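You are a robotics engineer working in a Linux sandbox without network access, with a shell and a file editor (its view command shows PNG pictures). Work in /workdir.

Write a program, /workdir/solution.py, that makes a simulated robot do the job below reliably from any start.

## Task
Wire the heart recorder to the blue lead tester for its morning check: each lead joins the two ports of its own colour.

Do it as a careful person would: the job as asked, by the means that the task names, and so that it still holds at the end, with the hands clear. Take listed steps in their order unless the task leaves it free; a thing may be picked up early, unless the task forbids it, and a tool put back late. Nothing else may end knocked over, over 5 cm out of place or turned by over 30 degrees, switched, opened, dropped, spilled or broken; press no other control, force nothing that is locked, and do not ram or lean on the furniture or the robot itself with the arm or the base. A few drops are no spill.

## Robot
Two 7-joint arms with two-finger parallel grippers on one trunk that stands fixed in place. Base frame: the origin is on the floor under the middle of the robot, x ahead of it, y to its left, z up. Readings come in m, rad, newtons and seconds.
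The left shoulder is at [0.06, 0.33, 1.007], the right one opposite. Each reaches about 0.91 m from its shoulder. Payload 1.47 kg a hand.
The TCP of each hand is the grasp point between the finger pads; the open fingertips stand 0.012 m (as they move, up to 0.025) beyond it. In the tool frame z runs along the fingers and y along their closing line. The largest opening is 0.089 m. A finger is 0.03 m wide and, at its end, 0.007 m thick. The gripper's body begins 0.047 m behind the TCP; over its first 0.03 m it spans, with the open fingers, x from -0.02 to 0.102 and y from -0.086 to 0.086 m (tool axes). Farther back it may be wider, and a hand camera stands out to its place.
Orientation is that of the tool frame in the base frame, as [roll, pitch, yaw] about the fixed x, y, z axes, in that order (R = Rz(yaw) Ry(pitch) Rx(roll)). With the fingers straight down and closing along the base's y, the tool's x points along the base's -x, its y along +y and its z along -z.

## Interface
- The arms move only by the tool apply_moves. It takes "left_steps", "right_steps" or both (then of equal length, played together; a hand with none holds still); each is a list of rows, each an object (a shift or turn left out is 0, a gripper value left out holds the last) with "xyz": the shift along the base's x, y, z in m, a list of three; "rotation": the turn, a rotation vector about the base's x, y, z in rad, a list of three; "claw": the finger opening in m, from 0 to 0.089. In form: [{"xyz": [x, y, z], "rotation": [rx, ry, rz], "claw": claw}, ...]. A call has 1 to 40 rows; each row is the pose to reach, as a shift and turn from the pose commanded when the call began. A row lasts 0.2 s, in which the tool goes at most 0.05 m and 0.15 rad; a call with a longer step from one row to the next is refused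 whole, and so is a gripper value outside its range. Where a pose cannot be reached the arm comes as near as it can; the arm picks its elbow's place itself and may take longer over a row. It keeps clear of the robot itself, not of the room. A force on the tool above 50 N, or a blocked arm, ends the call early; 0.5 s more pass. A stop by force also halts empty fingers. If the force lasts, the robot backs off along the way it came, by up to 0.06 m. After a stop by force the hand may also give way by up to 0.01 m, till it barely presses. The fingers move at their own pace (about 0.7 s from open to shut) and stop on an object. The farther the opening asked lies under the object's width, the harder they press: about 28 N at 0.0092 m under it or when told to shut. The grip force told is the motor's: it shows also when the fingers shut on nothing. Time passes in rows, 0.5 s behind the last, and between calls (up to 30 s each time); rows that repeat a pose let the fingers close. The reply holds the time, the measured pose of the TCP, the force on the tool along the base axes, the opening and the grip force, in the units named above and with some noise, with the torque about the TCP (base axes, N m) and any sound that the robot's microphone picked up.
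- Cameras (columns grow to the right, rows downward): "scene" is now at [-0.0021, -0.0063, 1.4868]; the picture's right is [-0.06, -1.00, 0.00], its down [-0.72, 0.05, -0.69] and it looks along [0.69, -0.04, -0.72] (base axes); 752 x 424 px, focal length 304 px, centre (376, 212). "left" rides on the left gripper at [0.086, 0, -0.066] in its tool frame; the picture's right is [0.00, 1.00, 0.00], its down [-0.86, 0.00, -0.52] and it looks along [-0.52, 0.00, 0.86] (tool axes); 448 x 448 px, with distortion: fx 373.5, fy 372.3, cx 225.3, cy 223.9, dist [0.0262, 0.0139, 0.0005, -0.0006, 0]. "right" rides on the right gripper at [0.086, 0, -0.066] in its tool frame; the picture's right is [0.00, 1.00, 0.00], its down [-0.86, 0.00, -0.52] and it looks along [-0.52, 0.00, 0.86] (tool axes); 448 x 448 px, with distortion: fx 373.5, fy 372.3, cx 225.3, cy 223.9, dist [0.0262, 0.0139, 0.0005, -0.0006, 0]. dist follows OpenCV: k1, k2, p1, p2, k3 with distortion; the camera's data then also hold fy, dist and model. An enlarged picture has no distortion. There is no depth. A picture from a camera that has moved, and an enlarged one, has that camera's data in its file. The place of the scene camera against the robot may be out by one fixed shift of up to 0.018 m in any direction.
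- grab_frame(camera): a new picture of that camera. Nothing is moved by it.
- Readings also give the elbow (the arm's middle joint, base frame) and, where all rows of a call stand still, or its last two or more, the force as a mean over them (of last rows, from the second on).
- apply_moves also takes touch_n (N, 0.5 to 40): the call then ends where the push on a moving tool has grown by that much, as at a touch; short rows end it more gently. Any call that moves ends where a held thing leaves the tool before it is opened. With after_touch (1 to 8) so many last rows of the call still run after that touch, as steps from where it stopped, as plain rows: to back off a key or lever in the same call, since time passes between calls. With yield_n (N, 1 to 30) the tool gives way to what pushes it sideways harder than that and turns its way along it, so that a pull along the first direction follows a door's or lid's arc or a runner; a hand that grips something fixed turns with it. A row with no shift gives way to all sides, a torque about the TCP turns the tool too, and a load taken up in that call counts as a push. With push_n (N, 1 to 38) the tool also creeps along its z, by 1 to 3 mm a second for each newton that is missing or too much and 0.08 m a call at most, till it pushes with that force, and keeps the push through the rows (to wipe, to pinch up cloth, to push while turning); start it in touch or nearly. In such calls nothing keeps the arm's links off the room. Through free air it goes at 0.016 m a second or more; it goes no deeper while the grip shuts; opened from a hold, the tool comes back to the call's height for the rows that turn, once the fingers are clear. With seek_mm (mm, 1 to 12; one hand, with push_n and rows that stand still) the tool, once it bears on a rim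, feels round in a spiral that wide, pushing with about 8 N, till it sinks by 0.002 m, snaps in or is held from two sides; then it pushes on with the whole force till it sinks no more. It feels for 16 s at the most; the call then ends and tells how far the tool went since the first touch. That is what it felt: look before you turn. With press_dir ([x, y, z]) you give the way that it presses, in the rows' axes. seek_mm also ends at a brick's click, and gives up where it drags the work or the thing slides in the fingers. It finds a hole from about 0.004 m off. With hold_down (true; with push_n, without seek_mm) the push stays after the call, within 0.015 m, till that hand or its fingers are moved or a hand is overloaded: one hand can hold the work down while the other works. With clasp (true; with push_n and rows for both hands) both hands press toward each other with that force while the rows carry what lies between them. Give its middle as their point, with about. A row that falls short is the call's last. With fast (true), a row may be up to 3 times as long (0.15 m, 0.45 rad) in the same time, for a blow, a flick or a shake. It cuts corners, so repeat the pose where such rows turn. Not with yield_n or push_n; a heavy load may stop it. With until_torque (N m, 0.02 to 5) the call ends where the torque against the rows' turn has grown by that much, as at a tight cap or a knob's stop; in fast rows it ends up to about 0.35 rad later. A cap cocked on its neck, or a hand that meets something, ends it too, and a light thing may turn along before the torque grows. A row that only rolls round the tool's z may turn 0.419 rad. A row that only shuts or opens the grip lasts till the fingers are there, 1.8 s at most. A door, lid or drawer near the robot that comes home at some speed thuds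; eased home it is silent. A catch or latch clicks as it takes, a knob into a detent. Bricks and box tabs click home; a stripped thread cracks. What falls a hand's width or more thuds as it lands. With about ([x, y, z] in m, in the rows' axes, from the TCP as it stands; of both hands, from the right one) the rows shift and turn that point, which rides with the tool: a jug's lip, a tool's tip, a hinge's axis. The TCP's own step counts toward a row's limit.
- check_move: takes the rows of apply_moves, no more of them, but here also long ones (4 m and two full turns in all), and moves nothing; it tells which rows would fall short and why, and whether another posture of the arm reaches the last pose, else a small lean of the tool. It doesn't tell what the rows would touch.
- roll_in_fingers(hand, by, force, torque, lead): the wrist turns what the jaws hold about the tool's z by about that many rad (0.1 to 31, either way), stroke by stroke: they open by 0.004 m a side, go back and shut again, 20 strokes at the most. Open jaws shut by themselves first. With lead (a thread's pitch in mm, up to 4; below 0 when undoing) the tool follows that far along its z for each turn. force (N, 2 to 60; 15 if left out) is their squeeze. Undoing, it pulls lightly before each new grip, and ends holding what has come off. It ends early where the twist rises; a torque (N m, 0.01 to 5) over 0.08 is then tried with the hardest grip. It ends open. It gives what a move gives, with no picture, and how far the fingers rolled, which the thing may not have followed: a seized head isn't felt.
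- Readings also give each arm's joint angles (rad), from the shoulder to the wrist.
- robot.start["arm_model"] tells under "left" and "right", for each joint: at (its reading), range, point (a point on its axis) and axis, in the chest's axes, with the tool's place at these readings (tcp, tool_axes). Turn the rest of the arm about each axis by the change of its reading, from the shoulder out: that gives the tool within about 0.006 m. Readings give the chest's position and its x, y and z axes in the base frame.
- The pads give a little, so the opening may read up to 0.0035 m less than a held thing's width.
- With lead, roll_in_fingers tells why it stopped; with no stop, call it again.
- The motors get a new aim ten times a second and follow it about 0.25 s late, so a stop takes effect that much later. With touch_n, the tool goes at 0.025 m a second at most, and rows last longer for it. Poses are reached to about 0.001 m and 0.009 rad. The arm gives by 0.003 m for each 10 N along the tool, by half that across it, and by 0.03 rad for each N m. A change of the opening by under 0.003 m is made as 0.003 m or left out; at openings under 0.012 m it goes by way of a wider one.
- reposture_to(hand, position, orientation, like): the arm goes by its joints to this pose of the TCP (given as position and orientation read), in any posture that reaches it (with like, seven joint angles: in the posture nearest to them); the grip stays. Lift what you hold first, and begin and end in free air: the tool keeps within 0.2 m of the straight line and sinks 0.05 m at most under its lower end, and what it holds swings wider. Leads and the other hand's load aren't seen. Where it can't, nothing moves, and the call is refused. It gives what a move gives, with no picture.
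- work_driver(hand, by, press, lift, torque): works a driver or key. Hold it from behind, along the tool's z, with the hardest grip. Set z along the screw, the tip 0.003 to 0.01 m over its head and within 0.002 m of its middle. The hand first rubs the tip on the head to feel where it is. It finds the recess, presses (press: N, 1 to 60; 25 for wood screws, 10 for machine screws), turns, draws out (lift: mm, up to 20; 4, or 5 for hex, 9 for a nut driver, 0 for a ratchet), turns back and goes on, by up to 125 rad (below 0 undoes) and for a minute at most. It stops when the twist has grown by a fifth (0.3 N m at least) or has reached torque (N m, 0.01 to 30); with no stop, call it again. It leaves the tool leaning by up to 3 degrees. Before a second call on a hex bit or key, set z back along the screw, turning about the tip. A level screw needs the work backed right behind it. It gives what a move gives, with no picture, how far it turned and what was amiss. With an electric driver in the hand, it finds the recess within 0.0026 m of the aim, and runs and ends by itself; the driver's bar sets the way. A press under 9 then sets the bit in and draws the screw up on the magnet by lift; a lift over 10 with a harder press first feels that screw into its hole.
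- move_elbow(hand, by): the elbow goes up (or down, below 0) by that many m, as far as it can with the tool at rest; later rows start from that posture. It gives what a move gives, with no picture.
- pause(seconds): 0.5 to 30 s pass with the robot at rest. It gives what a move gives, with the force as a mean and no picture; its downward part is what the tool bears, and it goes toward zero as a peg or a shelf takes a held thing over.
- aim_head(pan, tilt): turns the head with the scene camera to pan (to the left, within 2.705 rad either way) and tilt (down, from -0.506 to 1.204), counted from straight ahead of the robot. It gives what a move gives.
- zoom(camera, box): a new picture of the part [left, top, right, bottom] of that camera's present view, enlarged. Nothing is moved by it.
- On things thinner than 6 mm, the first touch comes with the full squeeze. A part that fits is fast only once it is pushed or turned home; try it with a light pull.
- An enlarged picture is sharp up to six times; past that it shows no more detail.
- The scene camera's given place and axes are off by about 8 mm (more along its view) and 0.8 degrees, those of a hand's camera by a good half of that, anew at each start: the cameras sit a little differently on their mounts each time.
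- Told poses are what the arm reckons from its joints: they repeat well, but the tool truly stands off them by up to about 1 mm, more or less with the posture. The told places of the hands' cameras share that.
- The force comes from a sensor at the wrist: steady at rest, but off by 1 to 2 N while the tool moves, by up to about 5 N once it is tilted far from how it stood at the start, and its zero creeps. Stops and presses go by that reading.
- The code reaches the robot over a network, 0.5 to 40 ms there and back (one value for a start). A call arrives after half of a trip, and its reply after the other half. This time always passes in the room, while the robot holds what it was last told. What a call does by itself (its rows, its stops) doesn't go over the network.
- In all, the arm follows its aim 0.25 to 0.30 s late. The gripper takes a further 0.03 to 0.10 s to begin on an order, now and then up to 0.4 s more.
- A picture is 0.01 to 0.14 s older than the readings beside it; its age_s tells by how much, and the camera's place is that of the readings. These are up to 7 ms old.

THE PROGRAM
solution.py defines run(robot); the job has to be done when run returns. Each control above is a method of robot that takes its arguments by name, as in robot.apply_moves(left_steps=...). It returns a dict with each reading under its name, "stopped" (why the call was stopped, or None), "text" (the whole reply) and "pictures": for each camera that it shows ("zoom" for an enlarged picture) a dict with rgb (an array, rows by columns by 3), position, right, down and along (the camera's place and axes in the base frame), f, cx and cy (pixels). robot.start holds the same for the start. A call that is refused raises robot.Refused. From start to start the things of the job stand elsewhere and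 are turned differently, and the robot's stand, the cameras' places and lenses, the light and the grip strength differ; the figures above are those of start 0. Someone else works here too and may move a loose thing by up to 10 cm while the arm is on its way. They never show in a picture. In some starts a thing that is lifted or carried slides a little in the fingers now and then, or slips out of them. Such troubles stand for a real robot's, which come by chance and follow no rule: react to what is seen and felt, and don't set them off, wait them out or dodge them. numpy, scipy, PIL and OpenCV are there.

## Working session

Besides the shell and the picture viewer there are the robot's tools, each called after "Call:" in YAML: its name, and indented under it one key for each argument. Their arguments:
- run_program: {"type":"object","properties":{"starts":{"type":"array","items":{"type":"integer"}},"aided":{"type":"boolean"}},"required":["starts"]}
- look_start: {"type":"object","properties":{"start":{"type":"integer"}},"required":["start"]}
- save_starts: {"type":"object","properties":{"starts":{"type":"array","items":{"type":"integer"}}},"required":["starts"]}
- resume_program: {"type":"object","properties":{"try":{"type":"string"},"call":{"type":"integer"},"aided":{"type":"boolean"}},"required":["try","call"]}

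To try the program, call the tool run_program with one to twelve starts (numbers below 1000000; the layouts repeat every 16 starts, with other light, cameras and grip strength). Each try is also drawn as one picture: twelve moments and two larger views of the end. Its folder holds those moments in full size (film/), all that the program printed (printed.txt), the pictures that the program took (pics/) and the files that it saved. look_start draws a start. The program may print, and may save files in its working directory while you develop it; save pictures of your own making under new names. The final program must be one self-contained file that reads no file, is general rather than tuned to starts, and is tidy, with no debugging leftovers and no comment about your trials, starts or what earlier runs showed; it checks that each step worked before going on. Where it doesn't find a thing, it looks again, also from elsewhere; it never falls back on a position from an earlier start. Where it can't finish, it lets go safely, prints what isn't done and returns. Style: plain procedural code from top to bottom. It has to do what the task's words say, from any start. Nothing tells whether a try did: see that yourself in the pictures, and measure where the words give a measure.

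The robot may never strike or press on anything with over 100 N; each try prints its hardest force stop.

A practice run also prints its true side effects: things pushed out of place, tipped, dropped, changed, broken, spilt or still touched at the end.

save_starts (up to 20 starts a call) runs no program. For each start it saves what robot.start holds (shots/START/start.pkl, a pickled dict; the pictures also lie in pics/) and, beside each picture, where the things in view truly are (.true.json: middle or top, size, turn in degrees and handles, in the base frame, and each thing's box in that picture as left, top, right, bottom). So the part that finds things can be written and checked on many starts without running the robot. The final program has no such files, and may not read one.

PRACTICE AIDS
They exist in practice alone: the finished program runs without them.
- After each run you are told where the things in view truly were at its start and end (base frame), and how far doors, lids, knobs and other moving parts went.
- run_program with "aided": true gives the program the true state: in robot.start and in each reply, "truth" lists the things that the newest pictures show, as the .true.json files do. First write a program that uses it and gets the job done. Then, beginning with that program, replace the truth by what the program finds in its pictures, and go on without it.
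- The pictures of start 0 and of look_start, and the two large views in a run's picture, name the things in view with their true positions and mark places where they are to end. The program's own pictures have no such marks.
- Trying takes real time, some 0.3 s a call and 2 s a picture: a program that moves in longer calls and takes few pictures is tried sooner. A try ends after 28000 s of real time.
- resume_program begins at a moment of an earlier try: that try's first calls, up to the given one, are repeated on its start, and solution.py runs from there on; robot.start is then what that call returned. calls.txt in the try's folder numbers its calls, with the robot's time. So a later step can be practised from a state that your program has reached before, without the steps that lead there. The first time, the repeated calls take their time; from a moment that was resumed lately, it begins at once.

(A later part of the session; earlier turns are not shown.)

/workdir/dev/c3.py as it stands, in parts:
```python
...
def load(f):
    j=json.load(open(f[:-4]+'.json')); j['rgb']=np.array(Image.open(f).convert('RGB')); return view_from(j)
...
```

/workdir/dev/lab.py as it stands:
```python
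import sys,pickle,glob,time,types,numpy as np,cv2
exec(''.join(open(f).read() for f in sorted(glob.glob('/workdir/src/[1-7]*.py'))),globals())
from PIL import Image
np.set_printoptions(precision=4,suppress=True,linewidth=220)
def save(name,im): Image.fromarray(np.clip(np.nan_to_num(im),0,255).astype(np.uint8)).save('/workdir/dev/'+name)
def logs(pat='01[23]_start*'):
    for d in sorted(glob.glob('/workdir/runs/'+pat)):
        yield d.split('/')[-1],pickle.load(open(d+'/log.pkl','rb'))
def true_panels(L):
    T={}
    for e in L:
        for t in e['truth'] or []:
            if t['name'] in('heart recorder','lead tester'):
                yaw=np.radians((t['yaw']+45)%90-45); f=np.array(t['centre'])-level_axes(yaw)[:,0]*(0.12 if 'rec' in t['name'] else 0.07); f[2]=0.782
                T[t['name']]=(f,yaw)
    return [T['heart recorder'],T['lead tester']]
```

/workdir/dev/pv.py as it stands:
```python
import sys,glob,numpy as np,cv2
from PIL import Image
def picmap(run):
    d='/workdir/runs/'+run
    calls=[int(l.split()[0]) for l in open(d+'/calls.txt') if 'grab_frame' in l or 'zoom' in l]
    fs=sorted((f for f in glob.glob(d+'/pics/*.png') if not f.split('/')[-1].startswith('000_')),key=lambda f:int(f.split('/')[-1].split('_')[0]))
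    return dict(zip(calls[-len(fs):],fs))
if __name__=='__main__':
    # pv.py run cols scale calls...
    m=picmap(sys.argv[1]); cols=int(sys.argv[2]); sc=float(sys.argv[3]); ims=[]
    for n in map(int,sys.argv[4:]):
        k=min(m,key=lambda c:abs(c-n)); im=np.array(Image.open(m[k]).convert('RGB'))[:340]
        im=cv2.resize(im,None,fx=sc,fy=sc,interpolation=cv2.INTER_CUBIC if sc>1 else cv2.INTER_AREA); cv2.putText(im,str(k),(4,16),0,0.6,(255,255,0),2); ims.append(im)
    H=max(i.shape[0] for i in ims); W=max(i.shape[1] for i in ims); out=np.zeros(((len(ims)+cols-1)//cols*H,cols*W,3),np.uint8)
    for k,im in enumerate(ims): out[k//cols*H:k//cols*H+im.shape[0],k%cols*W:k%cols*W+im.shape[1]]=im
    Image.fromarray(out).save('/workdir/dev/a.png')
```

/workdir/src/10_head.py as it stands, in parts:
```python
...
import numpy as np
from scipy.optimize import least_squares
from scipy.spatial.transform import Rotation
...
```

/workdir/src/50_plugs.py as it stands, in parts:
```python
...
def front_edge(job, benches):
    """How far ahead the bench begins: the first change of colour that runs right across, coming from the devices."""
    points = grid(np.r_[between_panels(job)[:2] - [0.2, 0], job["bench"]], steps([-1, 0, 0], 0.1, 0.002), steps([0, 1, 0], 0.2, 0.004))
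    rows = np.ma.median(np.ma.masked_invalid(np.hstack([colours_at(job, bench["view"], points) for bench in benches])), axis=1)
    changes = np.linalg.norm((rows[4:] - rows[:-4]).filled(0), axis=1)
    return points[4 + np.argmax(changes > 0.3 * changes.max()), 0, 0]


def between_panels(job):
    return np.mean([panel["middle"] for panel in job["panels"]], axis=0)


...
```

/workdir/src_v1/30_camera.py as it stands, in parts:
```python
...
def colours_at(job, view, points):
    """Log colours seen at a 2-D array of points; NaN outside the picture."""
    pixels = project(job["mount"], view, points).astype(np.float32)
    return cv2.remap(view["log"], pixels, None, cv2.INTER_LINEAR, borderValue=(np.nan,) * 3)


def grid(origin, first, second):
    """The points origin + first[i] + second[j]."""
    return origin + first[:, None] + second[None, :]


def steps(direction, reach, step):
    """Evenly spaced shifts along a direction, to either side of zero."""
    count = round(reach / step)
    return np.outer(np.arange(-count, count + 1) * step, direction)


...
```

Call:
run_program:
  starts: [11]
  aided: true

```text
start 11: the program ran to its end; ended at 226 s after 115 calls; force stops 0; side effects: none; picture: runs/029_start11/film.png
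truly, at the start (base frame, m): green lead middle [0.542, -0.287, 0.742]; green plug middle [0.537, -0.092, 0.746], turned 7.0 degrees; green plug middle [0.547, -0.483, 0.746], turned 7.0 degrees; white lead middle [0.583, -0.284, 0.742]; white plug middle [0.576, -0.089, 0.746], turned 8.0 degrees; white plug middle [0.589, -0.48, 0.746], turned 8.0 degrees; red lead middle [0.641, -0.296, 0.743]; red plug middle [0.642, -0.104, 0.746], turned 6.0 degrees; red plug middle [0.636, -0.491, 0.746], turned 15.0 degrees; black lead middle [0.655, -0.215, 0.743]; black plug middle [0.644, -0.022, 0.746], turned 11.0 degrees; black plug middle [0.659, -0.408, 0.746], turned -12.0 degrees; round tape measure middle [0.6, 0.08, 0.749], turned -90.0 degrees; rounds card middle [0.645, 0.178, 0.797], turned 180.0 degrees; thick memo pad middle [0.695, 0.073, 0.748], turned -87.0 degrees; small ward tablet middle [0.645, 0.255, 0.802], turned 180.0 degrees
truly, at the end (base frame, m): green lead middle [0.542, -0.287, 0.742]; green plug middle [0.537, -0.092, 0.746], turned 7.0 degrees; green plug middle [0.547, -0.483, 0.746], turned 7.0 degrees; white lead middle [0.583, -0.284, 0.742]; white plug middle [0.576, -0.089, 0.746], turned 8.0 degrees; white plug middle [0.589, -0.48, 0.746], turned 8.0 degrees; red lead middle [0.674, -0.288, 0.743]; red plug middle [0.71, -0.096, 0.746], turned -1.0 degrees; red plug middle [0.635, -0.481, 0.746], turned 168.0 degrees; black lead middle [0.695, -0.214, 0.743]; black plug middle [0.673, -0.032, 0.746], turned -143.0 degrees; black plug middle [0.661, -0.408, 0.746], turned -12.0 degrees; heart recorder middle [0.848, -0.124, 0.783], turned -82.0 degrees; thick memo pad middle [0.695, 0.073, 0.748], turned -87.0 degrees; round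 tape measure middle [0.6, 0.08, 0.749], turned -90.0 degrees; lead tester middle [0.808, -0.372, 0.782], turned -105.0 degrees
truly, parts that move: orange clipboard pen flap turns from 0 (shut) to 91 (open) degrees: 90 at the start, 90 to 90 on the way, 90 at the end
```

```bash
cd /workdir; cat runs/029_start11/x.txt; ls runs/029_start11/pics | tail -4
```

```text
{'score': np.float32(0.8790791), 'middle': array([ 0.72881971, -0.13995676,  0.78208808]), 'heading': np.float64(0.1372609782303956), 'order': ('white', 'black', 'green', 'red'), 'plugged': {}, 'name': 'recorder', 'size': array([0.24 , 0.21 , 0.085])} 0.7400880823128393
twist 0 lean 40 roll 0 open 19 touch tcp d 65.3 corner d 65.3 z 41.0 err 0.3 [-0.4 -0.5  1.4] [ 0.068 -0.019 -0.02 ] [-0.07  0.84  0.28  1.5   0.62  0.93 -1.99]
twist 0 lean 40 roll 0 open 40 touch tcp d 69.5 corner d 69.5 z 33.2 err 0.4 [-0.6 -0.8  0.7] [ 0.051 -0.068 -0.04 ] [-0.07  0.84  0.28  1.52  0.64  0.91 -2.02]
twist 0 lean 40 roll 16 open 19 touch tcp d 82.4 corner d 74.4 z 41.7 err 0.5 [-0.6 -0.2  0.8] [ 0.023 -0.054 -0.03 ] [-0.17  0.7   0.41  1.82  0.87  0.59 -2.41]
twist 0 lean 40 roll 22 open 19 touch tcp d 80.2 corner d 69.4 z 41.3 err 0.3 [-0.4 -0.2  0.4] [ 0.037 -0.025 -0.01 ] [-0.22  0.71  0.48  1.86  0.98  0.5  -2.59]
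twist 24 lean 40 roll 0 open 31 touch tcp d 49.9 corner d 48.1 z 33.0 err 0.4 [-0.4 -0.  -0.1] [ 0.026 -0.034 -0.02 ] [-0.28  0.83  0.59  1.75  0.54  0.43 -1.68]
twist 24 lean 40 roll 16 open 31 touch tcp d 37.2 corner d 28.1 z 37.2 err 0.3 [-0.2 -0.1 -0.5] [ 0.044 -0.046 -0.01 ] [-0.32  0.84  0.7   1.85  0.65  0.1  -1.96]
twist 48 lean 40 roll 0 open 52 touch tcp d 40.7 corner d 37.3 z 33.1 err 0.2 [-1.  -0.3  0. ] [ 0.023 -0.054 -0.01 ] [-0.36  0.87  0.7   1.92  0.09 -0.01 -0.95]
twist 0 lean 20 roll 16 open 19 touch tcp d 45.1 corner d 37.2 z 36.2 err 0.2 [-0.6 -0.   0.3] [ 0.01  -0.072 -0.01 ] [ 0.12  0.71  0.19  1.73  0.47  0.44 -1.91]
twist 0 lean 5 roll 0 open 19 touch tcp d 61.0 corner d 61.0 z 30.7 err 0.4 [-1.3 -0.2  0.7] [ 0.02  -0.073 -0.01 ] [ 0.32  0.8  -0.    1.46  0.11  0.87 -1.46]
twist 0 lean 5 roll 16 open 19 touch tcp d 42.1 corner d 35.2 z 34.7 err 0.3 [-0.1 -0.3 -0.2] [ 0.037 -0.025  0.01 ] [ 0.38  0.71 -0.05  1.7   0.14  0.44 -1.5 ]
twist 0 lean 5 roll 22 open 19 touch tcp d 31.7 corner d 22.4 z 35.7 err 0.2 [-0.1  0.2  0.2] [-0.041 -0.004 -0.01 ] [ 0.41  0.71 -0.08  1.76  0.19  0.29 -1.54]
twist 90 lean 40 roll 0 open 12 touch tcp d 28.0 corner d 23.4 z 33.3 err 0.2 [-0.6  0.6  0.4] [-0.068 -0.051 -0.05 ] [ 0.62  0.77 -0.3   1.94  0.05 -0.21  0.29]
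028_right.json
028_right.png
045_zoom.json
045_zoom.png
```

```bash
cd /workdir/dev; cat > c5.py <<'E'
from lab import *
from c3 import load
from pv import picmap
import re
tiles=[]
for run in ('025_start2','025_start3','025_start5','025_start8','026_start2','026_start5','026_start8','026_start9'):
    d='/workdir/runs/'+run; job=pickle.load(open(d+'/job.pkl','rb')); m=picmap(run); L=open(d+'/log.txt').read().split('\n')
    st=[l for l in L if l.startswith('  state')][1]; P=re.findall(r'middle:(\[[^\]]*\]), heading:([-\d.]+)',st)
    for p,(mi,h) in zip(job['panels'],P): p['middle']=np.array(eval(mi)); p['heading']=float(h)
    ks=sorted(m)[5:8]; V=[load(m[k]) for k in ks]
    points = grid(np.r_[between_panels(job)[:2] - [0.2, 0], job["bench"]], steps([-1, 0, 0], 0.1, 0.002), steps([0, 1, 0], 0.2, 0.004))
    C=np.hstack([colours_at(job,v,points) for v in V])
    rows = np.ma.median(np.ma.masked_invalid(C), axis=1)
    ch = np.linalg.norm((rows[4:] - rows[:-4]).filled(0), axis=1)
    print(run,ks,points[4+np.argmax(ch>0.3*ch.max()),0,0].round(3),' '.join('%.3f:%.2f'%(points[2+i,0,0],ch[i]) for i in range(1,len(ch)-1) if ch[i]>0.05 and ch[i]>=max(ch[i-1],ch[i+1])))
    tiles.append(cv2.resize(np.clip(np.exp(np.nan_to_num(C))-6,0,255).astype(np.uint8),None,fx=2.5,fy=2))
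save('a.png',np.vstack([np.hstack(tiles[i:i+2]) for i in range(0,8,2)]))
E
python3 c5.py
```

```text
025_start2 [17, 19, 22] 0.501 0.581:0.15 0.573:0.12 0.503:0.77 0.487:0.05 0.463:0.06 0.457:0.05 0.423:0.20
025_start3 [19, 21, 24] 0.499 0.587:0.09 0.555:0.06 0.535:0.15 0.503:0.80 0.455:0.05 0.447:0.05 0.415:1.07 0.407:0.70
025_start5 [19, 21, 24] 0.501 0.587:0.05 0.573:0.05 0.563:0.24 0.553:0.16 0.531:0.12 0.503:0.83 0.417:0.94 0.409:0.55 0.403:0.14
025_start8 [17, 19, 22] 0.613 0.625:0.06 0.615:0.19 0.587:0.10 0.583:0.09 0.553:0.51 0.537:0.08
026_start2 [17, 19, 22] 0.501 0.607:0.06 0.581:0.14 0.573:0.11 0.515:0.09 0.509:0.09 0.503:0.67 0.471:0.06 0.427:0.20 0.421:0.16
026_start5 [19, 21, 24] 0.5 0.586:0.08 0.560:0.21 0.550:0.17 0.530:0.11 0.502:0.77 0.418:1.01 0.410:0.68 0.404:0.13
026_start8 [17, 19, 22] 0.613 0.625:0.08 0.615:0.20 0.607:0.06 0.587:0.14 0.565:0.07 0.559:0.05 0.553:0.49 0.547:0.51 0.541:0.09 0.455:0.07
026_start9 [17, 19, 22] 0.55 0.628:0.06 0.610:0.09 0.582:0.17 0.552:0.77 0.542:0.06 0.446:0.13
```

View /workdir/dev/a.png

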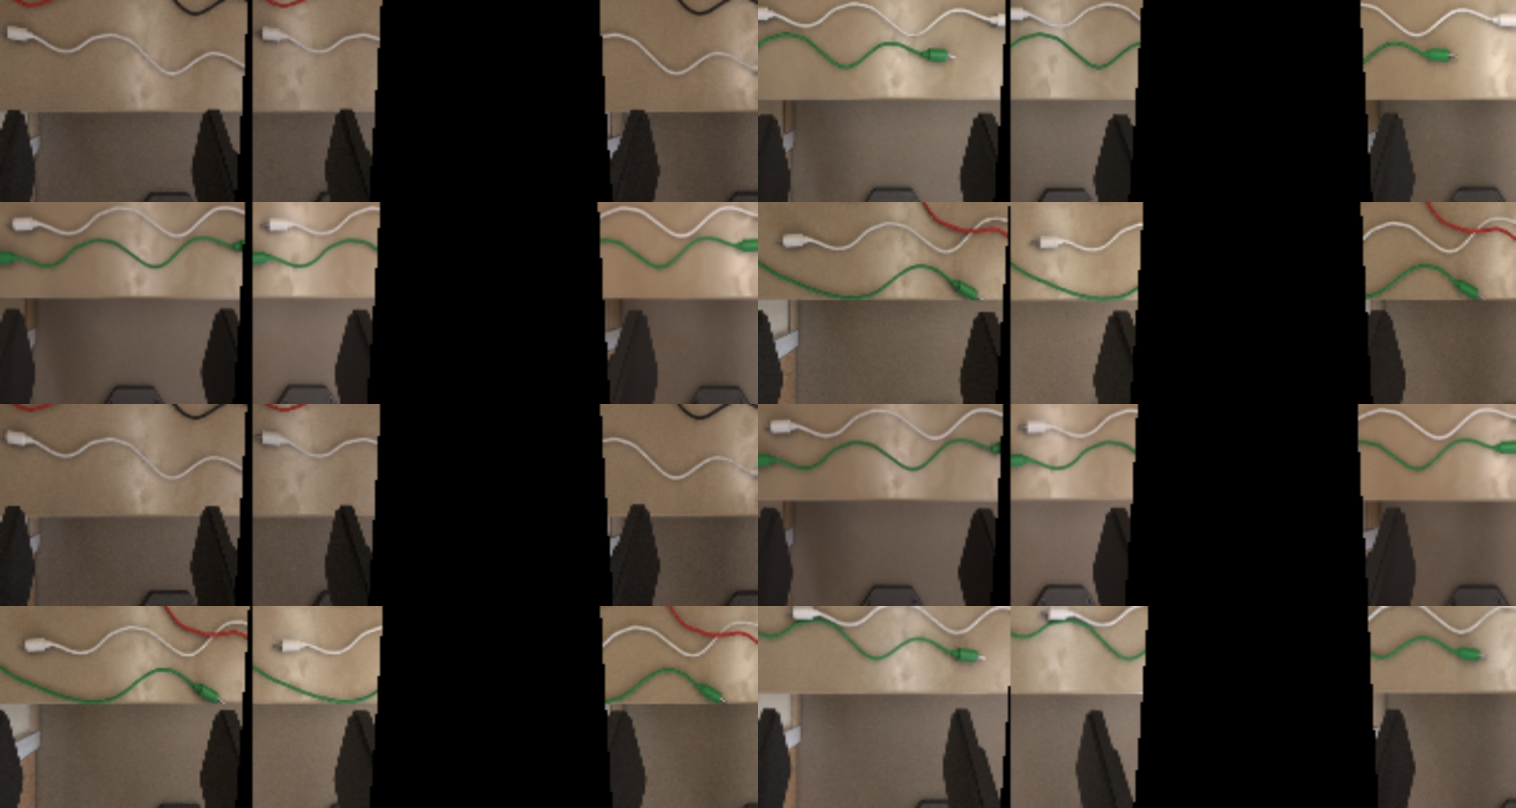

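```bash
cd /workdir; cp -r src src_v2; python3 - <<'E'
import re
def sub(path,old,new):
    s=open(path).read(); assert s.count(old)==1,(path,old,s.count(old)); open(path,'w').write(s.replace(old,new))
sub('src/50_plugs.py','''    rows = np.ma.median(np.ma.masked_invalid(np.hstack([colours_at(job, bench["view"], points) for bench in benches])), axis=1)
    changes = np.linalg.norm((rows[4:] - rows[:-4]).filled(0), axis=1)
    return points[4 + np.argmax(changes > 0.3 * changes.max()), 0, 0]
''','''    rows = np.ma.median(np.ma.masked_invalid(np.hstack([colours_at(job, bench["view"], points) for bench in benches])), axis=1)
    rows = median_filter(rows.filled(0), (15, 1), mode="nearest")[rows.count(axis=1) > 0]
    changes = np.linalg.norm(rows[5:] - rows[:-5], axis=1)
    return points[4 + np.argmax(changes > 0.45 * changes.max()), 0, 0]
''')
sub('src/10_head.py','from scipy.optimize','from scipy.ndimage import median_filter\nfrom scipy.optimize')
E
cd dev; cat > c5.py <<'E'
from lab import *
from c3 import load
from pv import picmap
import re
for run in ('025_start2','025_start3','025_start5','025_start8','026_start2','026_start5','026_start8','026_start9'):
    d='/workdir/runs/'+run; job=pickle.load(open(d+'/job.pkl','rb')); m=picmap(run); L=open(d+'/log.txt').read().split('\n')
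    st=[l for l in L if l.startswith('  state')][1]; P=re.findall(r'middle:(\[[^\]]*\]), heading:([-\d.]+)',st)
    for p,(mi,h) in zip(job['panels'],P): p['middle']=np.array(eval(mi)); p['heading']=float(h)
    ks=sorted(m)[5:8]; V=[load(m[k]) for k in ks]
    points = grid(np.r_[between_panels(job)[:2] - [0.2, 0], job["bench"]], steps([-1, 0, 0], 0.1, 0.002), steps([0, 1, 0], 0.2, 0.004))
    C=np.hstack([colours_at(job,v,points) for v in V])
    rows = np.ma.median(np.ma.masked_invalid(C), axis=1)
    rows = median_filter(rows.filled(0), (15, 1), mode="nearest")[rows.count(axis=1) > 0]
    ch = np.linalg.norm(rows[5:] - rows[:-5], axis=1)
    print(run,round(front_edge(job,[{'view':v} for v in V]),3),' '.join('%.3f:%.2f'%(points[2+i,0,0],ch[i]) for i in range(1,len(ch)-1) if ch[i]>0.05 and ch[i]>=max(ch[i-1],ch[i+1])))
E
python3 c5.py
```

```text
025_start2 0.503 0.505:0.72 0.423:0.21
025_start3 0.501 0.537:0.11 0.503:0.73 0.451:0.05 0.417:0.36 0.413:0.38
025_start5 0.503 0.591:0.07 0.567:0.07 0.565:0.07 0.545:0.06 0.535:0.08 0.505:0.79 0.415:0.34 0.407:0.14
025_start8 0.551 0.615:0.14 0.583:0.08 0.551:0.49
026_start2 0.503 0.593:0.05 0.515:0.09 0.511:0.11 0.505:0.64 0.427:0.22
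026_start5 0.502 0.590:0.07 0.568:0.06 0.564:0.06 0.544:0.06 0.534:0.07 0.504:0.76 0.418:0.32
026_start8 0.551 0.613:0.14 0.585:0.08 0.561:0.06 0.553:0.47 0.549:0.49 0.455:0.05
026_start9 0.552 0.582:0.16 0.552:0.71 0.448:0.12
```

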